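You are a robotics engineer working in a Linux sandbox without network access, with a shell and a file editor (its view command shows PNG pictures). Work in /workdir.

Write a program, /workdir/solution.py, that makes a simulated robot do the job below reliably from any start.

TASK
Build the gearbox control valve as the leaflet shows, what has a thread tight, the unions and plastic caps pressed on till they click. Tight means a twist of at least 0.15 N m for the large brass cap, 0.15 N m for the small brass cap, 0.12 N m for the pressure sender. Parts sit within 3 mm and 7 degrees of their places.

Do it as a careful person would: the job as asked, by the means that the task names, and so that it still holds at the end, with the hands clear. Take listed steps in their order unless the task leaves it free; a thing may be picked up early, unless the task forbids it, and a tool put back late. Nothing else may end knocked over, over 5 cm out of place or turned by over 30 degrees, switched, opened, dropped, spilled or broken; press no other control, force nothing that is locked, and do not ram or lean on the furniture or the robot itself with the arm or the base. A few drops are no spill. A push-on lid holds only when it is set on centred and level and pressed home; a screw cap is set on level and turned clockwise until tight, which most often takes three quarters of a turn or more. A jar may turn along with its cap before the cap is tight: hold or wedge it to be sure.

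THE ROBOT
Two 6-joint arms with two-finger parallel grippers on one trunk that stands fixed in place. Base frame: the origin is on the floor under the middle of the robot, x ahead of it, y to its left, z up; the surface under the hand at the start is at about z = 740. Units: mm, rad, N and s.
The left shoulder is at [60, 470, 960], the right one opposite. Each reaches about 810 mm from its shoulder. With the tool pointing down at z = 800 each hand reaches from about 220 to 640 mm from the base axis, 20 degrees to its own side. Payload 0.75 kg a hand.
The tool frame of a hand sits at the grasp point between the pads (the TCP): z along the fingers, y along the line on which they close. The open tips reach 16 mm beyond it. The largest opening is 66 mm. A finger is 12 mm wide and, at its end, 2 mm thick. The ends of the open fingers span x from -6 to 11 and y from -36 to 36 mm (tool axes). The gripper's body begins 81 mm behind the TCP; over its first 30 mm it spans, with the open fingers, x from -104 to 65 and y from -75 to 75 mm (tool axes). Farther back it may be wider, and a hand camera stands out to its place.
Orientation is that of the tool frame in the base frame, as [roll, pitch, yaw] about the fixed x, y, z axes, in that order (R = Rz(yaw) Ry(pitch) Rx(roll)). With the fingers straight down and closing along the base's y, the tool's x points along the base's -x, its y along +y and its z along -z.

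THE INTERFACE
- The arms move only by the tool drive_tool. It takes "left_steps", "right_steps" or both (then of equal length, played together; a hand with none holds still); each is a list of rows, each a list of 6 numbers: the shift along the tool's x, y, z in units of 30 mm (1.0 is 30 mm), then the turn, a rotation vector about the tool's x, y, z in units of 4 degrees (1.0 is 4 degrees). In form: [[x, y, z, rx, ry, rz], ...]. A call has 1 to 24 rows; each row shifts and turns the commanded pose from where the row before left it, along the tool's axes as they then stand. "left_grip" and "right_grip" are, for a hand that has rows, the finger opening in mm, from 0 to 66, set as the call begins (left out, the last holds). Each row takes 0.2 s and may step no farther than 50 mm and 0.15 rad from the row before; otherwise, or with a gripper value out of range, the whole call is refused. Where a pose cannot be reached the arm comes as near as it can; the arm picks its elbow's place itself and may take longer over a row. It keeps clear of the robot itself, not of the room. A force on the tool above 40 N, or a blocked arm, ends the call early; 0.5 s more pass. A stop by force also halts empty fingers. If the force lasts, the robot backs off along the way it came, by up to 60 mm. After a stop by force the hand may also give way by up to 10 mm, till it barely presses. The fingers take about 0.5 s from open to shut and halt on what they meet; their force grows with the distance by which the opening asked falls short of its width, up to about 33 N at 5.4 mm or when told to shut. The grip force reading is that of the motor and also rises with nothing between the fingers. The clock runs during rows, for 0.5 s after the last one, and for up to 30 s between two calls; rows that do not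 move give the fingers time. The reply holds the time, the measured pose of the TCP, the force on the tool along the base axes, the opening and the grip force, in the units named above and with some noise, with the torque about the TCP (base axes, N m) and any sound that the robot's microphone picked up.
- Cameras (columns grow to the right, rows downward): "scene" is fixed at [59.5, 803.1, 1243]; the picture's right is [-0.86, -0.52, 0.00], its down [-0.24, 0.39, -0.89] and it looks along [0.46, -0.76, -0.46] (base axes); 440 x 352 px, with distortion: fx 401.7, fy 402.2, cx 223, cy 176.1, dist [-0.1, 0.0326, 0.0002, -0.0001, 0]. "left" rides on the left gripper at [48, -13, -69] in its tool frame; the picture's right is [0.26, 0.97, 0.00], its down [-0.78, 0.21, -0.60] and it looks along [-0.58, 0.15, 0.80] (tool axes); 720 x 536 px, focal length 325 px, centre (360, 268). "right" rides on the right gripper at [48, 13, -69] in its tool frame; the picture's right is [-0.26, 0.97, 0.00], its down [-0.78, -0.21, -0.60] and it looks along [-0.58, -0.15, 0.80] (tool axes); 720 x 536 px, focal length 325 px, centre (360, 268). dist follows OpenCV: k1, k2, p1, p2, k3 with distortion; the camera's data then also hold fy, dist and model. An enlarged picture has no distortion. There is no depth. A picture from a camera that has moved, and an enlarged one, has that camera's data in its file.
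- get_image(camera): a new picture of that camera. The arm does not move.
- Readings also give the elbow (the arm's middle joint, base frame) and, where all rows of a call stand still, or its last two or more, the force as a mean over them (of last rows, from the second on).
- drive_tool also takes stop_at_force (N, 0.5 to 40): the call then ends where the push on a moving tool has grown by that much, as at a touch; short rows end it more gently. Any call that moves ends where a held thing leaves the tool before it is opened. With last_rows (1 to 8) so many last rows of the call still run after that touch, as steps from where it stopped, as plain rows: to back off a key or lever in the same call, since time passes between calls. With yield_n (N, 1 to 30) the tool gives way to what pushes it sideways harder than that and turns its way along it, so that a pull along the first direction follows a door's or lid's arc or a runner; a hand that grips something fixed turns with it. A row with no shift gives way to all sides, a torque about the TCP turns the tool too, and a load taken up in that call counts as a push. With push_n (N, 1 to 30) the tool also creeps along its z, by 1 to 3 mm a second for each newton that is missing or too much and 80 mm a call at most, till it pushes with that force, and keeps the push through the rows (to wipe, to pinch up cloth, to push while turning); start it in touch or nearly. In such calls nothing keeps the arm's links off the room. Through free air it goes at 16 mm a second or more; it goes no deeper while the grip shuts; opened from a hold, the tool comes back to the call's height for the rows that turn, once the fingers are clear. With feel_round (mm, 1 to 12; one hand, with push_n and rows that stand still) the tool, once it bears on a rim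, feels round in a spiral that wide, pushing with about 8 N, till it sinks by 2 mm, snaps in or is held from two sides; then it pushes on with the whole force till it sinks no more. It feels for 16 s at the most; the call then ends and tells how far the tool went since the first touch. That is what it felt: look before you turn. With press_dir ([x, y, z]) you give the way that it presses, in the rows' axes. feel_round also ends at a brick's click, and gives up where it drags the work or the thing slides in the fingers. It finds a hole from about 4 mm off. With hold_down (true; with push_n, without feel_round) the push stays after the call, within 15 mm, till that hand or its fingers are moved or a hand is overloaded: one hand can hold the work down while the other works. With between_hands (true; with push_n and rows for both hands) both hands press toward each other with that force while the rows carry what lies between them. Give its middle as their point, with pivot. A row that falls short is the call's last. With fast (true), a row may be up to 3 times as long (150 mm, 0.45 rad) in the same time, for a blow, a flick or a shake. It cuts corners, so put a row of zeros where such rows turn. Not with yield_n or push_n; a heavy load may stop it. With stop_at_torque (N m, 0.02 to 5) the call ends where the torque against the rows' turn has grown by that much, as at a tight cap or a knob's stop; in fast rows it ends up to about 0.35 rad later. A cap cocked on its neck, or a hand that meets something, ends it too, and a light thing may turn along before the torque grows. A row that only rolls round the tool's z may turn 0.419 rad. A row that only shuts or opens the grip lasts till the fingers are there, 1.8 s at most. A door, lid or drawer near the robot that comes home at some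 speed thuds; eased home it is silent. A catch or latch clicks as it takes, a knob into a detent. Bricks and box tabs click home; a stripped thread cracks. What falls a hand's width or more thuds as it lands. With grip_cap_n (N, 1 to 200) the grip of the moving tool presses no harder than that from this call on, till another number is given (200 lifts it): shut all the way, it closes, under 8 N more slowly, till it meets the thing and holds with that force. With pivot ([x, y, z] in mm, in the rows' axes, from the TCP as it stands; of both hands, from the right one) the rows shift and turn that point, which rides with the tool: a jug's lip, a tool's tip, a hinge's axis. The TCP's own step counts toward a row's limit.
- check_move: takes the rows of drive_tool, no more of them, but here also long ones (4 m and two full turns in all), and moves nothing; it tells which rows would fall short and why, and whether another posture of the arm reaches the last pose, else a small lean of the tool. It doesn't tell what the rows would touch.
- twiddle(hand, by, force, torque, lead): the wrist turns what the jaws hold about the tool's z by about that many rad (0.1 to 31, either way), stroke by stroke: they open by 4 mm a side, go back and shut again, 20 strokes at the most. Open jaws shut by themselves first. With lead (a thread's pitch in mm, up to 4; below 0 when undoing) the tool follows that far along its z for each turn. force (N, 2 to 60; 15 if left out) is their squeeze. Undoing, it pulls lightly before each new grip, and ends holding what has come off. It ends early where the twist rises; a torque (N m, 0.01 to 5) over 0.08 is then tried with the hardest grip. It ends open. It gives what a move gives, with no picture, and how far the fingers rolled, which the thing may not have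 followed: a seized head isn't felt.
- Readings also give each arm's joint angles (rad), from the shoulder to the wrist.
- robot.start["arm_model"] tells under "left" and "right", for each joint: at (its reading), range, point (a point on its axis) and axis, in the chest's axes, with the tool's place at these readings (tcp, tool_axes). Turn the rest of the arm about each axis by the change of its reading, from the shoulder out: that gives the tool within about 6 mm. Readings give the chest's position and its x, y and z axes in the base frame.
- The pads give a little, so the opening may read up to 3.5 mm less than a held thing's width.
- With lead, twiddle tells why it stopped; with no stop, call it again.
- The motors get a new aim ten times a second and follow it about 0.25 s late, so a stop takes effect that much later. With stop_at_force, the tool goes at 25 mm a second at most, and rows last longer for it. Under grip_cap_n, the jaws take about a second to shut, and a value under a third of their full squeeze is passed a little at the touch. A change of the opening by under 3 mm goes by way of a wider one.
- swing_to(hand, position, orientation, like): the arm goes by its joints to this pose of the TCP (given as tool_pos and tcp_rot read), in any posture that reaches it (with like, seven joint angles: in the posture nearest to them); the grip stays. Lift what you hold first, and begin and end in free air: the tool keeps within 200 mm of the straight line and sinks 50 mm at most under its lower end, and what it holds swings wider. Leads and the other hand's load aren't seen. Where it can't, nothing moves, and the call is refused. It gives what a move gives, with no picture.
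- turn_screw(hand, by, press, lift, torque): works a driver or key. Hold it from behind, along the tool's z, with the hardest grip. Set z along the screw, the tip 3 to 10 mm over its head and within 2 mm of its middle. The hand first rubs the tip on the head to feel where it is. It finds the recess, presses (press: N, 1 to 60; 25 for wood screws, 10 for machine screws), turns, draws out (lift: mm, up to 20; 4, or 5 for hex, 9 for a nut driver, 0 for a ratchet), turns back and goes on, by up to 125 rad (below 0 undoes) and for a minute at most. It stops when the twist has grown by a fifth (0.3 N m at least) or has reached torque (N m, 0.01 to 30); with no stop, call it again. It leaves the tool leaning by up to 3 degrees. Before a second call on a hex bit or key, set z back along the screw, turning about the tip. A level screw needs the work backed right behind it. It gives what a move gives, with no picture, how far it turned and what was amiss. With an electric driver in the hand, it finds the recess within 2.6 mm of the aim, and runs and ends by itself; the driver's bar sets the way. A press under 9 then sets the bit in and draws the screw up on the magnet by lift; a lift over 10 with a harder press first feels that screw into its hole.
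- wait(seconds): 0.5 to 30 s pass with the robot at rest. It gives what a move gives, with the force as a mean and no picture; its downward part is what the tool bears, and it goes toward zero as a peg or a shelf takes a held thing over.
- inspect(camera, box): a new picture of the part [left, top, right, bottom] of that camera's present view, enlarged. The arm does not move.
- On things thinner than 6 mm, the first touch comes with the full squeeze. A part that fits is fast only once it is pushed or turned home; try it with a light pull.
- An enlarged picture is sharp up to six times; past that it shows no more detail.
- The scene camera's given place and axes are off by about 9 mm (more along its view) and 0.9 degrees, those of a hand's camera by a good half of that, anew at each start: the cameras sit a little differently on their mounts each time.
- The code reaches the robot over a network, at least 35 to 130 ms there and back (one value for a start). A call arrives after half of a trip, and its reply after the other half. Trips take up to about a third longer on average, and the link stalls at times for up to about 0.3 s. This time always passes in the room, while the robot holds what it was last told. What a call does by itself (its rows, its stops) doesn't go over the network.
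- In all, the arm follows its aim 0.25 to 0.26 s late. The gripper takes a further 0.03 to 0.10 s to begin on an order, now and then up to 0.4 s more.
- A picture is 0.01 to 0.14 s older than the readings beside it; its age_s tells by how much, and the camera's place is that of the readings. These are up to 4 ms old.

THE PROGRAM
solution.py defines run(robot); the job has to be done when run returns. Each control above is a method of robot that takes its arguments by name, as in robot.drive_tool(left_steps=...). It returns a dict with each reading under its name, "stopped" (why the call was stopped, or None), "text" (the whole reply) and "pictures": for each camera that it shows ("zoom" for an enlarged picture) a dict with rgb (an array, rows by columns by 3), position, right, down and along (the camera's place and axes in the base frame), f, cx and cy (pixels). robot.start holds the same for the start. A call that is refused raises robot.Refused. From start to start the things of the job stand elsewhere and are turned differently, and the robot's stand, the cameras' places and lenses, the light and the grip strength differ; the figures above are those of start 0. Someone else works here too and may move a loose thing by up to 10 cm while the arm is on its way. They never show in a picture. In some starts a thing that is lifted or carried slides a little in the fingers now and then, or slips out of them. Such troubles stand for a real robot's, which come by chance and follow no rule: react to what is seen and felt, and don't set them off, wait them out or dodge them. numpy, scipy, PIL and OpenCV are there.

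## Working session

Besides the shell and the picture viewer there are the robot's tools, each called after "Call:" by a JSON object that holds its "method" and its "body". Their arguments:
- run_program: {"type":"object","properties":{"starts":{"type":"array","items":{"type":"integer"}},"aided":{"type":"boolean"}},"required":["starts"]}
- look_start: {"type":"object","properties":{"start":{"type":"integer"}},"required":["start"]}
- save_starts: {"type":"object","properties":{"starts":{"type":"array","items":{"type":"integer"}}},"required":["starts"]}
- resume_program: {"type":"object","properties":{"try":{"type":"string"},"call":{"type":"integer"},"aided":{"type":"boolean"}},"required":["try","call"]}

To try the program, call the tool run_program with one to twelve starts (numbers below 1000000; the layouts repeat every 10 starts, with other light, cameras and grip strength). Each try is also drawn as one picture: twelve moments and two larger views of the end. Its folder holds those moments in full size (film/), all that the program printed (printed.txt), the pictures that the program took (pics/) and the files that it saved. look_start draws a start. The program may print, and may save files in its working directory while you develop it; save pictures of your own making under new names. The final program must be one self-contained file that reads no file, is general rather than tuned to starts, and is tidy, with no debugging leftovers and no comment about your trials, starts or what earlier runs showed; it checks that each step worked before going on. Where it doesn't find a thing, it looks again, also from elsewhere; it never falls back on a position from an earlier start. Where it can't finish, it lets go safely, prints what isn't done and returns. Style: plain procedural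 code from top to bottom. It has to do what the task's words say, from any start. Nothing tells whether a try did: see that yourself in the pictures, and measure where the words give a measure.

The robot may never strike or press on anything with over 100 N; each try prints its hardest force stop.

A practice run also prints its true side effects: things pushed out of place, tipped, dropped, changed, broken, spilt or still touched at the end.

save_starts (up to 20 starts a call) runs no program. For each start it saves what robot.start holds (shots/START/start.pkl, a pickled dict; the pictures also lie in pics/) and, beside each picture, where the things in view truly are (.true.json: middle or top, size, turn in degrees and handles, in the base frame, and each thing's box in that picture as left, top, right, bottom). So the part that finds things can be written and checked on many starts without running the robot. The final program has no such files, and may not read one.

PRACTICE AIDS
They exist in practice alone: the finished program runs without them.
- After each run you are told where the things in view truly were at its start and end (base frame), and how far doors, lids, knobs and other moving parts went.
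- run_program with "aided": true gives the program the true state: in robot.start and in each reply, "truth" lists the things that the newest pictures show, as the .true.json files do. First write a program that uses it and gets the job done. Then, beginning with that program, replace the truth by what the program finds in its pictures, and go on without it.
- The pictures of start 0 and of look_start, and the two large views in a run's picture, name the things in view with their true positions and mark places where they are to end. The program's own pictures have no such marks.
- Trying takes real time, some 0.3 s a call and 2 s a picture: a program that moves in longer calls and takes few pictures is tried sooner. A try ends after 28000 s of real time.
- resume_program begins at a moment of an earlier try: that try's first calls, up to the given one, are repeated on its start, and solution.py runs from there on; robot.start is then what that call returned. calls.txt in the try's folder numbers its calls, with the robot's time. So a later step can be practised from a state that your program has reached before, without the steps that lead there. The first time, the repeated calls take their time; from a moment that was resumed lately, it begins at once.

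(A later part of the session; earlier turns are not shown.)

View /workdir/m.png

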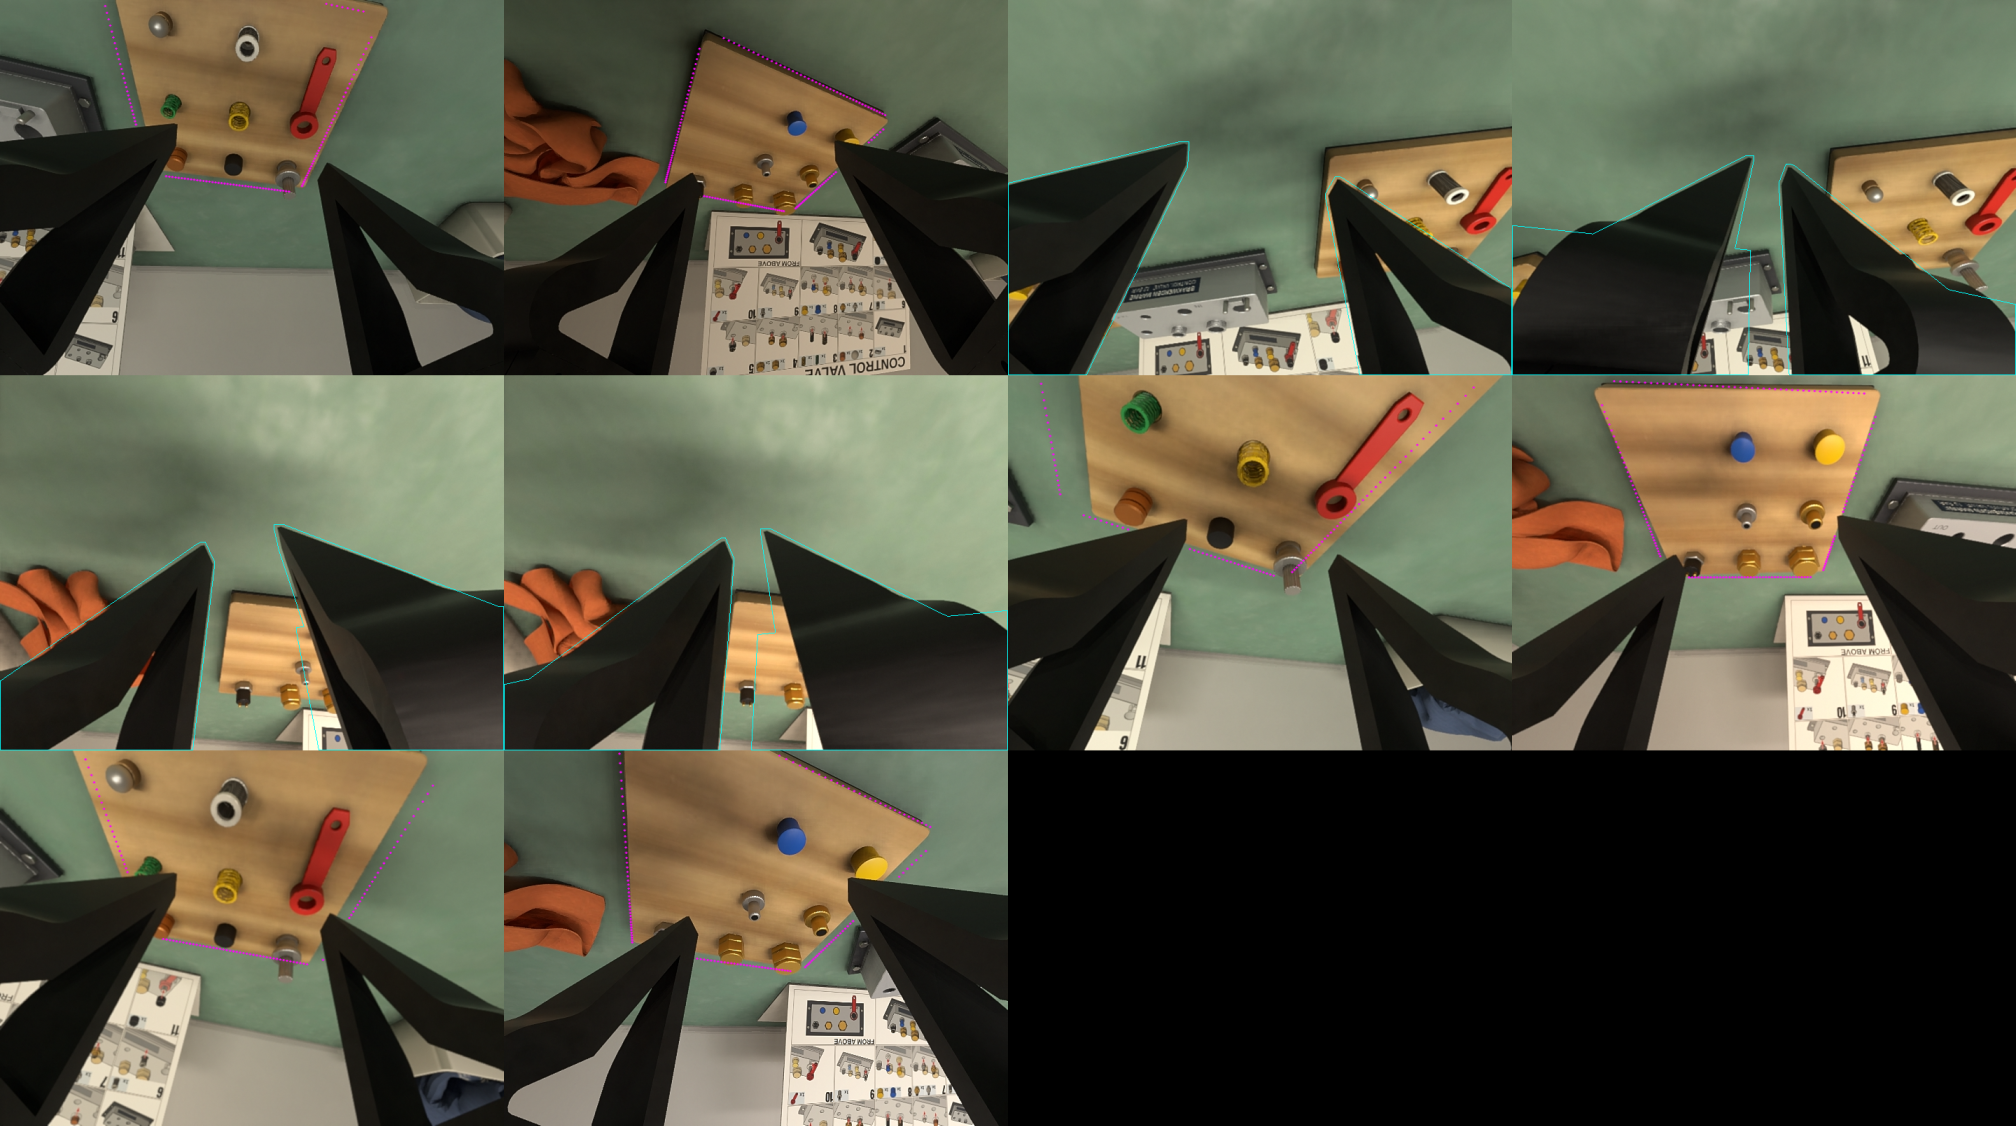

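```bash
cd /workdir && ls . src dev runs && cat src/10_arm.py
```

```text
.:
dev
m.png
m2.png
m_scene.png
mont.py
pics
runs
shots
solution.py
src
start0
tab.py

dev:
an1.py
an2.py
an3.py
an4.py
ba1.pkl
ba1.py
data.py
e1.py
e2.py
e3.py
e4.py
edge.py
fing1.py
fing2.py
fk.py
kin.py
lib0.py
off.py
rect.py
t1.py

runs:
002_start0
003_start0
004_start0
005_start0
006_start0
006_start4
006_start6
007_start0
007_start4
007_start6

src:
10_arm.py
20_see.py
"""Builds the gearbox control valve.

Units are mm, rad and N, except where a name says degrees. Poses are (position, rotation matrix) in the
base frame. The joint readings are off by some degrees, so both arms first calibrate themselves on the
valve block, the two boards and their own fingertips; all later poses are true ones.
"""
import cv2
import numpy as np
from scipy.optimize import least_squares
from scipy.spatial.transform import Rotation

HANDS = ("left", "right")
UP = np.array([0.0, 0.0, 1.0])
TABLE_Z = 740.0


class Trouble(Exception):
    """A step did not work."""


# ---------------------------------------------------------------- arm geometry

SHOULDER = {"left": np.array([60.0, 470.0, 960.0]), "right": np.array([60.0, -470.0, 960.0])}
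UPPER_ARM, FOREARM, HAND_LENGTH = np.array([59.55, 0.0, 300.0]), 300.0, 199.8
JOINT_SIGN = {"left": np.array([-1, 1, 1, -1, 1, -1]), "right": np.ones(6)}
FULL_REACH = 598.0
ARM = {}


def rot_z(angle):
    c, s = np.cos(angle), np.sin(angle)
    return np.array([[c, -s, 0], [s, c, 0], [0, 0, 1.0]])


def rot_y(angle):
    c, s = np.cos(angle), np.sin(angle)
    return np.array([[c, 0, s], [0, 1.0, 0], [-s, 0, c]])


def rot(vector):
    return cv2.Rodrigues(np.asarray(vector, float))[0]


def rot_vector(R):
    return Rotation.from_matrix(R).as_rotvec()


def leaning(yaw, lean):
    """Fingers down, but leaning so that they point away along yaw (both in degrees)."""
    return rot_z(np.radians(yaw)) @ rot_y(-np.radians(lean)) @ np.diag([-1.0, 1.0, -1.0])


def bearing(hand, point):
    """Direction from the shoulder to a point, in degrees."""
    return np.degrees(np.arctan2(point[1] - SHOULDER[hand][1], point[0] - SHOULDER[hand][0]))


def forward(hand, q):
    upper = rot_z(q[0]) @ rot_y(q[1])
    fore = upper @ rot_y(q[2])
    R = fore @ rot_z(q[3]) @ rot_y(q[4]) @ rot_z(q[5])
    return SHOULDER[hand] + upper @ UPPER_ARM + fore[:, 2] * FOREARM + R[:, 2] * HAND_LENGTH, R


def jacobian(hand, q):
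    upper = rot_z(q[0]) @ rot_y(q[1])
    fore = upper @ rot_y(q[2])
    rolled = fore @ rot_z(q[3])
    along = (rolled @ rot_y(q[4]))[:, 2]
    wrist = along * HAND_LENGTH
    elbow = wrist + fore[:, 2] * FOREARM
    shoulder = elbow + upper @ UPPER_ARM
    axes = np.array([UP, upper[:, 1], upper[:, 1], fore[:, 2], rolled[:, 1], along])
    return np.vstack([np.cross(axes, [shoulder, shoulder, elbow, wrist, wrist, wrist]).T, axes.T])


def stretch(hand, p, R):
    """Distance from the shoulder to the wrist."""
    return np.linalg.norm(p - R[:, 2] * HAND_LENGTH - SHOULDER[hand])


def inverse(hand, p, R):
    wrist = p - R[:, 2] * HAND_LENGTH - SHOULDER[hand]
    upper, kink = np.linalg.norm(UPPER_ARM), np.arctan2(UPPER_ARM[0], UPPER_ARM[2])
    bend = np.arccos(np.clip((wrist @ wrist - upper**2 - FOREARM**2) / (2 * upper * FOREARM), -1, 0.993))
    base = np.arctan2(wrist[1], wrist[0])
    lift = np.arctan2(np.hypot(wrist[0], wrist[1]), wrist[2]) - kink
    lift -= np.arctan2(FOREARM * np.sin(bend), upper + FOREARM * np.cos(bend))
    M = (rot_z(base) @ rot_y(lift + bend + kink)).T @ R
    return np.array([base, lift, bend + kink, np.arctan2(M[1, 2], M[0, 2]), np.arccos(np.clip(M[2, 2], -1, 1)),
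                     np.arctan2(M[2, 1], -M[2, 0])])


def gravity_load(q):
    """Rough torque of the arm's own weight on each joint, in N m."""
    upper, fore = q[1] + 0.196, q[1] + q[2]
    outward = np.sin(fore) * np.cos(q[4]) + np.cos(fore) * np.sin(q[4]) * np.cos(q[3])
    pitch = np.cos(fore) * np.sin(q[4]) + np.sin(fore) * np.cos(q[4]) * np.cos(q[3])
    elbow = 3.7 * np.sin(fore) + 0.8 * outward
    return np.array([0, 6.0 * np.sin(upper) + elbow, elbow, -0.8 * np.sin(fore) * np.sin(q[4]) * np.sin(q[3]), 0.8 * pitch, 0])


def true_joints(q, errors):
    """errors: 6 joint offsets, 6 sags per N m, then the camera mount's turn and shift."""
    return q + errors[:6] + errors[6:12] * gravity_load(q)


def true_pose(hand, q=None):
    return forward(hand, true_joints(ARM[hand]["q"] if q is None else q, ARM[hand]["errors"]))


def joints_for(hand, p, R):
    """The joint readings at which the tool truly has this pose."""
    wanted = q = inverse(hand, p, R)
    for _ in range(3):
        q = q + wanted - true_joints(q, ARM[hand]["errors"])
    return q


def read_joints(hand, reply):
    """Joint angles refined by the pose readings, which have more digits."""
    q = np.array(reply[hand + "_joint angles"])[[0, 1, 3, 4, 5, 6]] * JOINT_SIGN[hand]
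    p, R = forward(hand, q)
    read = Rotation.from_euler("xyz", reply[hand + "_tcp_rot"]).as_matrix()
    weight = np.array([16, 16, 16, 1500, 1500, 1500])
    miss = np.r_[reply[hand + "_tool_pos"] - p, rot_vector(read @ R.T)] * weight
    A = np.vstack([jacobian(hand, q) * weight[:, None], np.eye(6) * 2500])
    return q + np.linalg.lstsq(A, np.r_[miss, np.zeros(6)], rcond=None)[0]


def note_readings(reply):
    for hand in HANDS:
        ARM[hand].update(q=read_joints(hand, reply), width=reply[hand + "_width"], force=np.array(reply[hand + "_wrist_force"]),
                         torque=np.array(reply[hand + "_wrist_torque"]))


# ---------------------------------------------------------------- moving

def begin_arms(start):
    for hand in HANDS:
        q = np.array(start["arm_model"][hand]["at"])[[0, 1, 3, 4, 5, 6]] * JOINT_SIGN[hand]
        p, R = forward(hand, q)
        picture = start["pictures"][hand]
        ARM[hand] = {"errors": np.zeros(18), "command": q, "heading": np.ones(6), "grip": 66.0,
                     "lag": np.array([[2.5, 30, 10, 2.5, 5, 3.5], [-2.5, -8.5, -7, -2.5, -2, -3.5]]) / 1000,
                     "mount": (R.T @ (picture["position"] - p), R.T @ camera_axes(picture))}
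    note_readings(start)


def send(robot, hand, commands, rest=1, grip=None, **options):
    """Drives through a list of commanded joint angles."""
    arm = ARM[hand]
    p, R = forward(hand, arm["command"])
    rows = []
    for q in commands:
        p_next, R_next = forward(hand, q)
        turn = rot_vector(R.T @ R_next)
        parts = int(max(np.linalg.norm(p_next - p) / 48, np.linalg.norm(turn) / 0.14)) + 1
        shift = (p_next - p) / parts
        for _ in range(parts):
            rows.append((R.T @ shift / 30).tolist() + (np.degrees(turn) / parts / 4).tolist())
            R = R @ rot(turn / parts)
        p = p_next
        arm["command"] = q
    rows += [[0.0] * 6] * rest
    if grip is not None:
        arm["grip"] = options[hand + "_grip"] = float(np.clip(grip, 0, 66))
    for first in range(0, len(rows), 24):
        reply = robot.drive_tool(**{hand + "_steps": rows[first:first + 24]}, **options)
        note_readings(reply)
        if reply["stopped"]:
            arm["command"] = arm["q"]
            break
    return reply


def command_for(hand, q, heading):
    """Friction keeps each joint behind its command, by an amount that depends on the way it is going."""
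    lag = ARM[hand]["lag"]
    return q - np.where(heading > 0, lag[1], lag[0])


def follow(robot, hand, poses, free=True, **options):
    """Moves through true poses. In free air, what is left between command and joint is learned as its lag."""
    arm = ARM[hand]
    before = last = arm["q"]
    commands = []
    for pose in poses:
        q = joints_for(hand, *pose)
        arm["heading"] = np.where(np.abs(q - last) > 2e-4, np.sign(q - last), arm["heading"])
        commands.append(command_for(hand, q, arm["heading"]))
        last = q
    reply = send(robot, hand, commands, **options)
    if free and not reply["stopped"]:
        lag = arm["q"] - arm["command"]
        for joint, heading in enumerate(arm["heading"]):
            known = arm["lag"][int(heading > 0)]
            moved = (arm["q"][joint] - before[joint]) * heading > 5e-4
            if moved or (known[joint] - lag[joint]) * heading > 0:
                known[joint] += 0.8 * (lag[joint] - known[joint])
    return reply


def line_to(start, end, step=30.0, turn_step=0.09):
    turn = rot_vector(start[1].T @ end[1])
    count = int(max(np.linalg.norm(end[0] - start[0]) / step, np.linalg.norm(turn) / turn_step)) + 1
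    return [(start[0] + (end[0] - start[0]) * k / count, start[1] @ rot(turn * k / count)) for k in range(1, count + 1)]


def move(robot, hand, *waypoints, step=30.0, **options):
    """Straight lines through the waypoints."""
    poses = [true_pose(hand)]
    for p, R in waypoints:
        poses += line_to(poses[-1], (np.asarray(p, float), R), step)
    reply = follow(robot, hand, poses[1:], **options)
    if reply["stopped"] and options.get("free", True):
        raise Trouble(f"the {hand} arm was stopped: {reply['stopped']}")
    return reply
```

```bash
cd /workdir && cat src/20_see.py
```

```text
# ---------------------------------------------------------------- fitting edge models to pictures
# An edge model is (points, tangents, polarity). Polarity +1 means that the picture is brighter to the
# right of the tangent, -1 darker, 0 either.

def camera_axes(picture):
    u, _, v = np.linalg.svd(np.array([picture["right"], picture["down"], picture["along"]]).T)
    return u @ v


def camera_mount(hand, errors=None):
    errors = ARM[hand]["errors"] if errors is None else errors
    p, R = ARM[hand]["mount"]
    return p + errors[15:18], rot(errors[12:15]) @ R


def camera_pose(view, errors=None):
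    errors = ARM[view["hand"]]["errors"] if errors is None else errors
    return compose(forward(view["hand"], true_joints(view["q"], errors)), camera_mount(view["hand"], errors))


def compose(outer, inner):
    return outer[0] + outer[1] @ inner[0], outer[1] @ inner[1]


def relative(frame, pose):
    return frame[1].T @ (pose[0] - frame[0]), frame[1].T @ pose[1]


def make_view(hand, picture):
    mount_p, mount_R = ARM[hand]["mount"]
    R = camera_axes(picture) @ mount_R.T
    rgb = picture["rgb"].astype(np.float32)
    return {"hand": hand, "q": inverse(hand, picture["position"] - R @ mount_p, R), "width": ARM[hand]["width"],
            "f": picture["f"], "centre": np.array([picture["cx"], picture["cy"]]) - 0.5, "rgb": rgb,
            "smooth": cv2.GaussianBlur(rgb, (0, 0), 0.8)}


def look(robot, hand):
    view = make_view(hand, robot.get_image(camera=hand)["pictures"][hand])
    view["hidden"] = finger_mask(view)
    return view


def project(view, pose, points):
    """Pixels and depths of a thing's points; pose is the thing's pose in the camera's frame."""
    seen = points @ pose[1].T + pose[0]
    depth = np.maximum(seen[:, 2], 1.0)
    return seen[:, :2] / depth[:, None] * view["f"] + view["centre"], depth


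def segment(a, b, count, polarity=0):
    a, b = np.array(a, float), np.array(b, float)
    points = a + np.outer((np.arange(count) + 0.5) / count, b - a)
    return points, np.tile((b - a) / np.linalg.norm(b - a), (count, 1)), np.full(count, polarity)


def circle(centre, radius, count, polarity=0):
    a = np.arange(count) * 2 * np.pi / count
    return centre + radius * np.c_[np.cos(a), np.sin(a), 0 * a], np.c_[-np.sin(a), np.cos(a), 0 * a], np.full(count, polarity)


def joined(edges):
    return tuple(np.concatenate(column) for column in zip(*edges))


def some(edges, keep):
    return tuple(column[keep] for column in edges)


def outline(view, pose, edges):
    """The edges that fall in the free part of the picture, with their pixels and normals there."""
    pixels, depth = project(view, pose, edges[0])
    height, width = view["rgb"].shape[:2]
    keep = (depth > 15) & (pixels > 4).all(1) & (pixels < [width - 5, height - 5]).all(1)
    if "hidden" in view:
        keep[keep] = ~view["hidden"][pixels[keep, 1].astype(int), pixels[keep, 0].astype(int)]
    edges, pixels = some(edges, keep), pixels[keep]
    tangent = project(view, pose, edges[0] + 0.1 * edges[1])[0] - pixels
    tangent /= np.linalg.norm(tangent, axis=1)[:, None] + 1e-12
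    return edges, pixels, np.c_[-tangent[:, 1], tangent[:, 0]]


def sample(image, pixels):
    pixels = pixels.astype(np.float32)
    return cv2.remap(image, pixels[..., 0], pixels[..., 1], cv2.INTER_LINEAR, borderMode=cv2.BORDER_REPLICATE)


def nearest_edges(view, pixels, normals, polarity, reach):
    """Distance along each normal to the best edge within reach, and that edge's strength."""
    steps = np.arange(-reach - 1, reach + 1.01, 0.5)
    line = pixels[:, None] + normals[:, None] * steps[None, :, None]
    aside = np.c_[-normals[:, 1], normals[:, 0]][:, None]
    profile = sum(sample(view["smooth"], line + aside * k) for k in (-1, 0, 1)) / 3
    slope, steps = profile[:, 2:] - profile[:, :-2], steps[1:-1]
    strength = np.where(polarity[:, None] == 0, np.sqrt((slope**2).mean(2) + 3 * slope.var(2)), slope.mean(2) * polarity[:, None])
    middle = strength[:, 1:-1]
    peak = (middle >= strength[:, 2:]) & (middle > strength[:, :-2])
    merit = peak * np.sqrt(np.maximum(middle, 0)) * np.exp(-0.5 * (steps[1:-1] / (0.8 * reach))**2)
    best, row = merit.argmax(1) + 1, np.arange(len(pixels))
    a, b, c = strength[row, best - 1], strength[row, best], strength[row, best + 1]
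    return steps[best] + np.clip(0.25 * (a - c) / np.minimum(a - 2 * b + c, -1e-6), -0.5, 0.5), b * (merit.max(1) > 0)


def nudged(pose, change):
    """A pose shifted and turned in its own axes."""
    return pose[0] + pose[1] @ change[:3], pose[1] @ rot(change[3:])


def difference(pose, other):
    p, R = relative(pose, other)
    return np.r_[p, rot_vector(R)]


def fit_edges(shots, pose, doubt, reaches, expected=None):
    """Fits a thing's pose. shots are (view, camera pose, edge model as a function of the camera's place in the
    thing's frame); doubt is how far the six pose values may lie from the expected ones, in the thing's axes.
    Returns the pose, the share and the number of edge points that agree, and their information matrix."""
    expected = pose if expected is None else expected
    stiffness = np.diag(1 / np.array(doubt, float)**2)
    share, count, information = 0.0, 0, np.zeros((6, 6))
    for reach in reaches:
        matches, total = [], 0
        for view, camera, model in shots:
            edges, pixels, normals = outline(view, relative(camera, pose), model(relative(pose, camera)[0]))
            total += len(pixels)
            if len(pixels):
                distance, strength = nearest_edges(view, pixels, normals, edges[2], reach)
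                good = strength > 2.0
                matches.append((view, camera, edges[0][good], (pixels + normals * distance[:, None])[good], normals[good]))
        if sum(len(match[2]) for match in matches) < 8:
            return pose, 0.0, 0, np.zeros((6, 6))
        for _ in range(4):
            misses, slopes = [], []
            for view, camera, points, found, normals in matches:
                p, R = relative(camera, pose)
                pixels, depth = project(view, (p, R), points)
                pull = np.c_[normals * view["f"], -((pixels - view["centre"]) * normals).sum(1)] / depth[:, None] @ R
                misses.append(((found - pixels) * normals).sum(1))
                slopes.append(np.c_[pull, np.cross(points, pull)])
            miss, slope = np.concatenate(misses), np.vstack(slopes)
            weight = 1 / (1 + (miss / max(0.4, reach / 4))**2) / max(1.0, reach / 3)**2
            information = slope.T @ (slope * weight[:, None])
            pull = slope.T @ (miss * weight) + stiffness @ difference(pose, expected)
            pose = nudged(pose, np.linalg.solve(information + stiffness, pull))
        count = int((np.abs(miss) < 0.9).sum())
        share = count / total
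    return pose, share, count, information


# ---------------------------------------------------------------- the fingers as the camera sees them

def finger_edges(width, eye):
    edges = []
    for side in (-1, 1):
        near, far, back, outer, outer_end = [
            (x, side * (width / 2 + y), z)
            for x, y, z in ((8.55, -0.04, 16), (-1.6, -0.04, 16), (-18.96, 4.84, -32.85), (8.14, 1.91, 16), (15.05, 16.88, -17.85))]
        edges.append(segment(outer, outer_end, 25, -side))
        if width / 2 - side * eye[1] > 6:
            edges += [segment(far, back, 25, side), some(segment(near, far, 10, side), slice(1, -1))]
    return joined(edges)


def finger_mask(view):
    """The pixels that the fingers cover, and a little more."""
    mask = np.zeros(view["rgb"].shape[:2], np.uint8)
    tool = relative(camera_mount(view["hand"]), (np.zeros(3), np.eye(3)))
    tip = [(8.55, 0, 16), (-1.6, 0, 16), (8.14, 1.9, 16), (-30, 8, -64), (21, 30, -48), (20, 4, -40)]
    knuckle = [(20, 1, -40), (27, 3, -48), (27, 40, -48), (22, 60, -60), (25, 1, -66), (-30, 8, -64), (-30, 60, -64)]
    for side in (-1, 1):
        for corners in (tip, knuckle):
            points = np.array([(x, side * (view["width"] / 2 + y), z) for x, y, z in corners])
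            pixels = np.clip(project(view, tool, points)[0], -20000, 20000)
            cv2.fillConvexPoly(mask, cv2.convexHull(pixels.astype(np.int32)), 1)
    margin = 2 * int(3 * view["f"] / 325) + 1
    return cv2.dilate(mask, np.ones((margin, margin), np.uint8)) > 0


def fit_fingers(views):
    """The tool's pose in the camera's frame, from pictures of the fingers at different openings."""
    nominal = relative(ARM[views[0]["hand"]]["mount"], (np.zeros(3), np.eye(3)))
    shifts = np.mgrid[-16:17:2, -14:15:1, -16:17:2].reshape(3, -1).T
    score = np.zeros(len(shifts))
    for view in views:
        light = cv2.GaussianBlur(np.log(view["rgb"].mean(2) + 10), (0, 0), 2.5)
        gradient = np.dstack([cv2.Sobel(light, -1, 1, 0), cv2.Sobel(light, -1, 0, 1)])
        edges, _, normals = outline(view, nominal, finger_edges(view["width"], ARM[view["hand"]]["mount"][0]))
        pixels = project(view, nominal, (edges[0] + shifts[:, None]).reshape(-1, 3))[0].reshape(len(shifts), -1, 2)
        score += (sample(gradient, pixels) * normals * edges[2][:, None]).sum((1, 2))
    origin = (np.zeros(3), np.eye(3))
    shots = [(view, origin, lambda eye, width=view["width"]: finger_edges(width, eye)) for view in views]
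    guess = nudged(nominal, np.r_[shifts[score.argmax()], 0, 0, 0])
    return fit_edges(shots, guess, [8, 8, 8, 0.01, 0.01, 0.01], (10, 6, 3, 2), nominal)


# ---------------------------------------------------------------- the block and the boards
# Their frames lie on their top faces, with x along the block's front to its right end and y to the rear.

BLOCK_HEIGHT, BOARD_HEIGHT = 48.0, 18.0
PORTS = {  # x, y, height of the rim, radius of the bore
    "spool": (-70, -12, 0, 11.2), "in": (0, -25, 0, 8.75), "out": (52, -25, 0, 6.15), "sender": (76, 22, 0, 7.15),
    "large": (-26, 22, 8, 10.2), "small": (28, 23, 8, 7.2)}
BOARD_SIZE = {"left board": (99.0, 99.0), "right board": (99.0, 99.0)}
FIXTURE_HEIGHT = {"block": BLOCK_HEIGHT, "left board": BOARD_HEIGHT, "right board": BOARD_HEIGHT}
FIXTURES = {}  # x, y, z, yaw of each
SIGHTINGS = []
FILLED = set()


def fixture_pose(name, values=None):
    values = FIXTURES[name] if values is None else values
    return values[:3], rot_z(values[3])


def block_edges(eye):
    edges = [circle(np.array([x, y, z]), radius, 28, 1) for port, (x, y, z, radius) in PORTS.items() if port not in FILLED]
    edges += [segment((-50, -45, 0), (90, -45, 0), 30), segment((95, -40, 0), (95, 40, 0), 20),
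              segment((90, 45, 0), (-90, 45, 0), 36), segment((-95, 40, 0), (-95, -20, 0), 16)]
    if eye[1] < -65:
        label = [(-23.9, -45, -31.5), (76, -45, -31.5), (76, -45, -11.85), (-23.9, -45, -11.85)]
        edges += [segment(label[k], label[(k + 1) % 4], 5 if k % 2 else 14, 1) for k in range(4)]
    return joined(edges)


def board_edges(name, eye):
    x, y = BOARD_SIZE[name]
    corners = [(-x, -y, 0), (x, -y, 0), (x, y, 0), (-x, y, 0)]
    return joined([some(segment(corners[k], corners[(k + 1) % 4], 50), slice(3, -3)) for k in range(4)])


def fixture_model(name):
    return block_edges if name == "block" else lambda eye: board_edges(name, eye)


def from_above(view, image, height, corner, size, cell):
    """A picture resampled on a level grid (rows along x), and where that is in plain view."""
    x, y = np.meshgrid(corner[0] + cell * np.arange(size[0]), corner[1] + cell * np.arange(size[1]), indexing="ij")
    world = relative(camera_pose(view), (np.zeros(3), np.eye(3)))
    pixels, depth = project(view, world, np.c_[x.ravel(), y.ravel(), np.full(x.size, height)])
    pixels = np.clip(pixels, -50, 2000).reshape(*x.shape, 2)
    seen = (depth.reshape(x.shape) > 20) & (pixels > 2).all(2) & (pixels < np.array(image.shape[1::-1]) - 3).all(2)
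    return sample(image, pixels), seen & (sample(view["hidden"].astype(np.float32), pixels) < 0.5)


def tint(view):
    """Logarithms of red and blue against green, relative to the table's colour."""
    light = np.log(view["smooth"] + 4) - np.log(ARM[view["hand"]]["table colour"] + 4)
    return light[..., 0] - light[..., 1], light[..., 2] - light[..., 1]


def fixture_guesses(view, name):
    """The likeliest places of a board (a wooden square) or of the block (six dark holes) in a picture."""
    cell, half = 2.0, 66
    corner, size = (250, -550 if name == "right board" else -200), (260, 420)
    height = TABLE_Z + FIXTURE_HEIGHT[name]
    red, blue = tint(view)
    if name == "block":
        light = np.log(view["rgb"].mean(2) + 4)
        top, seen = from_above(view, light, height, corner, size, cell)
        grey = from_above(view, ((red > 0.08) & (red < 0.45) & (blue > -0.1)).astype(np.float32), height, corner, size, cell)[0]
        pits = cv2.morphologyEx(cv2.GaussianBlur(top, (0, 0), 1.2), cv2.MORPH_BLACKHAT, np.ones((15, 15), np.uint8))
        evidence = cv2.dilate(np.minimum(cv2.GaussianBlur(pits, (0, 0), 1.5), 0.6) * seen, np.ones((3, 3), np.uint8))
        evidence *= cv2.blur(grey, (15, 15))
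    else:
        wood, seen = from_above(view, ((red > 0.3) & (red < 0.85) & (blue < -0.1)).astype(np.float32), height, corner, size, cell)
        evidence = (2 * wood - 1) * seen
    x, y = np.mgrid[-half:half + 1, -half:half + 1] * cell
    guesses = []
    for yaw in np.radians(np.arange(-150, -29, 4) if name == "block" else np.arange(-134, -45, 4)):
        along, across = np.cos(yaw) * x + np.sin(yaw) * y, np.cos(yaw) * y - np.sin(yaw) * x
        for scale in (0.92, 1.0, 1.08):
            if name == "block":
                shape = sum(np.hypot(along - scale * px, across - scale * py) < 3 for px, py, _, _ in PORTS.values())
                shape = shape / shape.sum() - 1.0 * (inside := (np.abs(along) < 90) & (np.abs(across) < 40)) / inside.sum()
            else:
                out = np.maximum(np.abs(along) - scale * BOARD_SIZE[name][0], np.abs(across) - scale * BOARD_SIZE[name][1])
                shape = 1.0 * (out < 0) - 2.0 * ((out > 0) & (out < 16))
            score = cv2.filter2D(evidence.astype(np.float32), -1, shape.astype(np.float32), borderType=cv2.BORDER_CONSTANT)
            if name != "block":
                side = corner[1] + cell * np.arange(size[1]) > 100
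                score[:, side != (name == "left board")] = -1e9
            i, j = np.unravel_index(score.argmax(), score.shape)
            eye = camera_pose(view)[0]
            place = eye + (np.array([corner[0] + cell * i, corner[1] + cell * j, height]) - eye) / scale
            guesses.append((score[i, j], (place, rot_z(yaw))))
    return [pose for _, pose in sorted(guesses, key=lambda guess: -guess[0])[:8]]


def sight_fixture(view, name, loose=False):
    """Fits the block or a board in a picture and keeps the result for the calibration. True if it was found."""
    camera = camera_pose(view)
    shots = [(view, camera, fixture_model(name))]
    if loose or name not in FIXTURES:
        fits = [fit_edges(shots, guess, [20, 20, 20, 0.1, 0.1, 0.1], (14, 10, 6, 3, 2)) for guess in fixture_guesses(view, name)]
    else:
        fits = [fit_edges(shots, fixture_pose(name), [4, 4, 4, 0.03, 0.03, 0.03], reaches) for reaches in ((10, 6, 3, 2), (4, 2, 2))]
    pose, share, count, information = max(fits, key=lambda fit: fit[2])
    if share < 0.6 or count < (110 if name == "block" else 80):
        return False
    if name not in FIXTURES:
        FIXTURES[name] = np.r_[pose[0][:2], TABLE_Z + FIXTURE_HEIGHT[name], np.arctan2(pose[1][1, 0], pose[1][0, 0])]
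    SIGHTINGS.append({"hand": view["hand"], "q": view["q"], "name": name, "pose": relative(camera, pose),
                      "weight": weight_of(information, [0.15, 0.15, 0.15, 0.002, 0.002, 0.001])})
    return True


def weight_of(information, floor):
    """The matrix that turns a pose difference into residuals, trusting no value to less than its floor."""
    covariance = np.linalg.inv(information + 1e-6 * np.eye(6)) + np.diag(np.square(floor))
    return np.linalg.cholesky(np.linalg.inv(covariance)).T


def calibrate():
    """Solves for the errors of both arms and the places of the fixtures from all sightings so far."""
    names = list(FIXTURES)
    usual = np.r_[np.zeros(6), 0, 0, 0, 0.008, 0.008, 0, np.zeros(6)]
    spread = np.r_[0.03, 0.02, 0.02, 0.06, 0.03, 0.06, 1e-5, 0.0005, 0.001, 0.005, 0.005, 1e-5, [0.008] * 3, [8] * 3]

    def residuals(x):
        errors = dict(zip(HANDS, x[:36].reshape(2, 18)))
        places = dict(zip(names, x[36:].reshape(-1, 4)))
        out = [(errors[hand] - usual) / spread for hand in HANDS]
        out += [[(places[name][2] - TABLE_Z - FIXTURE_HEIGHT[name]) / 0.3] for name in names]
        for hand in HANDS:
            tool, weight = ARM[hand]["fingers"]
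            out.append(weight @ difference(tool, relative(camera_mount(hand, errors[hand]), (np.zeros(3), np.eye(3)))))
        for seen in SIGHTINGS:
            predicted = relative(camera_pose(seen, errors[seen["hand"]]), fixture_pose(seen["name"], places[seen["name"]]))
            miss = seen["weight"] @ difference(seen["pose"], predicted)
            out.append(miss / (1 + miss @ miss / 25)**0.25)
        return np.concatenate(out)

    x = np.concatenate([ARM[hand]["errors"] for hand in HANDS] + [FIXTURES[name] for name in names])
    x = least_squares(residuals, x, x_scale="jac", max_nfev=12).x
    for k, hand in enumerate(HANDS):
        ARM[hand]["errors"] = x[18 * k:18 * k + 18]
    FIXTURES.update(zip(names, x[36:].reshape(-1, 4)))
```

```bash
cd /workdir && cat dev/off.py dev/data.py dev/lib0.py dev/t1.py mont.py
```

```text
# offline harness: exec the sources
import glob,sys,pickle,numpy as np
from PIL import Image
exec(''.join(open(f).read() for f in sorted(glob.glob('/workdir/src/[1-8]*.py'))))
from data import load
np.set_printoptions(precision=2,suppress=True,linewidth=170)
def view_of(p,mask=True):
    note_readings(p['r']);v=make_view(p['hand'],p)
    if mask:v['hidden']=finger_mask(v)
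    return v
def overlay(v,pose,edges,k=2,mask=False,crop=None,gamma=1):
    im=cv2.resize((255*(v['rgb']/255)**gamma).astype('u1'),None,fx=k,fy=k,interpolation=cv2.INTER_CUBIC)
    if mask:
        cs=cv2.findContours(cv2.resize(v['hidden'].astype('u1'),None,fx=k,fy=k),cv2.RETR_LIST,cv2.CHAIN_APPROX_NONE)[0];cv2.drawContours(im,cs,-1,(0,255,255),1)
    px=outline(v,pose,edges)[1]
    for u in px:cv2.circle(im,tuple(((u+.5)*k*16-8).astype(int).tolist()),16,(255,0,255),-1,cv2.LINE_AA,4)
    if crop:
        c=((px.min(0)+px.max(0))/2*k if len(px) else np.array([360,268])*k).astype(int)
        im=cv2.copyMakeBorder(im,crop,crop,crop,crop,cv2.BORDER_CONSTANT)[c[1]+crop//2:c[1]+crop//2+crop,c[0]+crop//2:c[0]+crop//2+crop].copy()
    return im
def grid(ims,cols,f='/workdir/m.png',sc=1):
    ims=list(ims)+[0*ims[0]]*(-len(ims)%cols)
    im=np.vstack([np.hstack(ims[i:i+cols]) for i in range(0,len(ims),cols)])
    Image.fromarray(cv2.resize(im,None,fx=sc,fy=sc,interpolation=cv2.INTER_AREA)).save(f)
import sys,pickle,glob,json,os,numpy as np,cv2
sys.path.insert(0,'/workdir/dev')
from kin import *
from PIL import Image
np.set_printoptions(precision=2,suppress=True,linewidth=170)
def load(run):
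    L=pickle.load(open(f'/workdir/runs/{run}/log.pkl','rb'))
    fs=[f for f in sorted(glob.glob(f'/workdir/runs/{run}/pics/*.png')) if '/000_' not in f]
    out=[];last=L[0][2];i=0
    for n,k,r in L[1:]:
        if 'left_tool_pos' in r:last=r
        for c,p in r['pictures'].items():
            p=dict(p);p['file']=fs[i];p['rgb']=np.array(Image.open(fs[i]).convert('RGB'));i+=1
            p['hand']=k.get('camera');p['r']=last;p['kind']=c;out.append(p)
    T={t['name']:t for t in L[0][2].get('truth',[])}
    return out,T,L
def camR(p): 
    M=np.array([p['right'],p['down'],p['along']]).T;u,s,v=np.linalg.svd(M);return u@v
import numpy as np, pickle
from scipy.spatial.transform import Rotation as Rot
np.set_printoptions(precision=2,suppress=True,linewidth=170)
def pose(r,h):
    return np.array(r[h+'_tool_pos']), Rot.from_euler('xyz',r[h+'_tcp_rot']).as_matrix()
def rows(p0,R0,p1,R1,step=30,ang=0.1):
    rv=Rot.from_matrix(R0.T@R1).as_rotvec()
    n=int(max(1,np.ceil(np.linalg.norm(p1-p0)/step),np.ceil(np.linalg.norm(rv)/ang)))
    out=[];R=R0
    for i in range(n):
        out.append([float(v) for v in list(R.T@(p1-p0)/n/30)+list(np.degrees(rv/n)/4)])
        R=R@Rot.from_rotvec(rv/n).as_matrix()
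    return out
DOWN=np.diag([-1.,1,-1])
def ori(yaw,tilt=0):
    return Rot.from_euler('z',yaw,degrees=True).as_matrix()@Rot.from_euler('y',-tilt,degrees=True).as_matrix()@DOWN
class Log:
    def __init__(s,robot):
        s.r=robot;s.log=[('start',{},s.strip(robot.start))];s.start=robot.start;s.Refused=robot.Refused;s.last=robot.start
    def strip(s,r):
        d=dict(r);d['pictures']={k:{a:b for a,b in v.items() if a!='rgb'} for k,v in r.get('pictures',{}).items()};return d
    def __getattr__(s,n):
        def f(**k):
            r=getattr(s.r,n)(**k);s.log.append((n,k,s.strip(r)))
            if 'left_tool_pos' in r: s.last=r
            return r
        return f
    def save(s): pickle.dump(s.log,open('log.pkl','wb'))
CMD={}
KNOWN=('time','tool_pos','tcp_rot','wrist_force','mean force','wrist_torque','_width','grasp_force','joint angles','_elbow','chest','allow a turn')
def show(r,h,tag=''):
    p,R=pose(r,h)
    e=p-CMD[h][0];er=np.degrees(Rot.from_matrix(R@CMD[h][1].T).as_rotvec())
    print(tag,'t',r['time'],'p',p,'e',e,'er',er,'F',r[h+'_wrist_force'],'w',r[h+'_width'],r[h+'_grasp_force'],r['stopped'] or '',[l for l in r['text'].split('\n') if not any(k in l for k in KNOWN)] or '')
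def go(robot,h,p,R=None,step=30,ang=0.1,tag='',tail=0,**k):
    p=np.array(p,float)
    if R is None:R=CMD[h][1]
    rs=rows(*CMD[h],p,R,step,ang)+[[0]*6]*tail
    if 'grip' in k:k[h+'_grip']=k.pop('grip')
    for i in range(0,len(rs),24):
        r=robot.drive_tool(**{h+'_steps':rs[i:i+24]},**k)
        if r['stopped']:break
    CMD[h]=(p,R);show(r,h,tag)
    if r['stopped']:CMD[h]=pose(r,h)
    return r
def run(robot):
    robot=Log(robot)
    for h in('left','right'):CMD[h]=pose(robot.start,h)
    try: main(robot)
    finally: robot.save()
def thing(r,n):
    return [t for t in r['truth'] if t['name']==n][0]
from off import *
import time
ims=[]
for s in (0,4,6):
    P,T,L=load(f'007_start{s}');begin_arms(L[0][2]);FIXTURES.clear();SIGHTINGS.clear()
    for h,PP in(('left',P[:5]),('right',P[5:10])):
        vs=[view_of(PP[i],False) for i in (0,2)];f=fit_fingers(vs);ARM[h]['fingers']=(f[0],weight_of(f[3],[.1,.05,.1,.004,.002,.002]))
        ARM[h]['table colour']=np.median(vs[0]['rgb'][10:120].reshape(-1,3),0)
        print(s,h,f[1:3],ARM[h]['table colour'],ARM[h]['mount'][0])
    calibrate();print(ARM['left']['errors'][15:],ARM['right']['errors'][15:])
    if s==4:
        for p in (P[0],P[3],P[7],P[8]):
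            v=view_of(p);ims.append(overlay(v,ARM[p['hand']]['fingers'][0],finger_edges(v['width'],ARM[p['hand']]['mount'][0]),1,True))
    P,T,L=load(f'006_start{s}')
    for p in P[:22:3]:
        t=time.time();v=view_of(p);ok=sight_fixture(v,'block',len(SIGHTINGS)<2)
        if ok:calibrate()
        print(int(ok),end=' ')
    print(FIXTURES['block'],T['valve block']['centre'],np.degrees(FIXTURES['block'][3]),T['valve block']['yaw'],np.degrees(ARM['left']['errors'][:15]),time.time()-t)
    # board outline in truth frame
    for name,p,ref in(('left board',P[24],'yellow spring'),('right board',P[33],'steel outlet union')):
        v=view_of(p);g=fixture_guesses(v,name)[0];print(name,g[0],T[ref]['centre'])
        if name=='left board':
            pose=(np.r_[T[ref]['centre'][:2],758.],rot_z(np.radians(T[ref]['yaw'])))
        else: pose=g
        ims.append(overlay(v,relative(camera_pose(v),pose),board_edges(name,0),1))
grid(ims,4,sc=.7)
import sys,glob
from PIL import Image,ImageDraw
# mont.py cols scale files...
cols=int(sys.argv[1]);sc=float(sys.argv[2]);fs=sys.argv[3:]
w,h=int(720*sc),int(536*sc)
W=Image.new('RGB',(w*cols,h*((len(fs)+cols-1)//cols)))
for i,f in enumerate(fs):
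    im=Image.open(f).convert('RGB');k=min(w/im.width,h/im.height)
    im=im.resize((int(im.width*k),int(im.height*k)),Image.LANCZOS);ImageDraw.Draw(im).text((4,4),f.split('/')[-1],fill=(255,255,0))
    W.paste(im,((i%cols)*w,(i//cols)*h))
W.save('/workdir/m.png')
```

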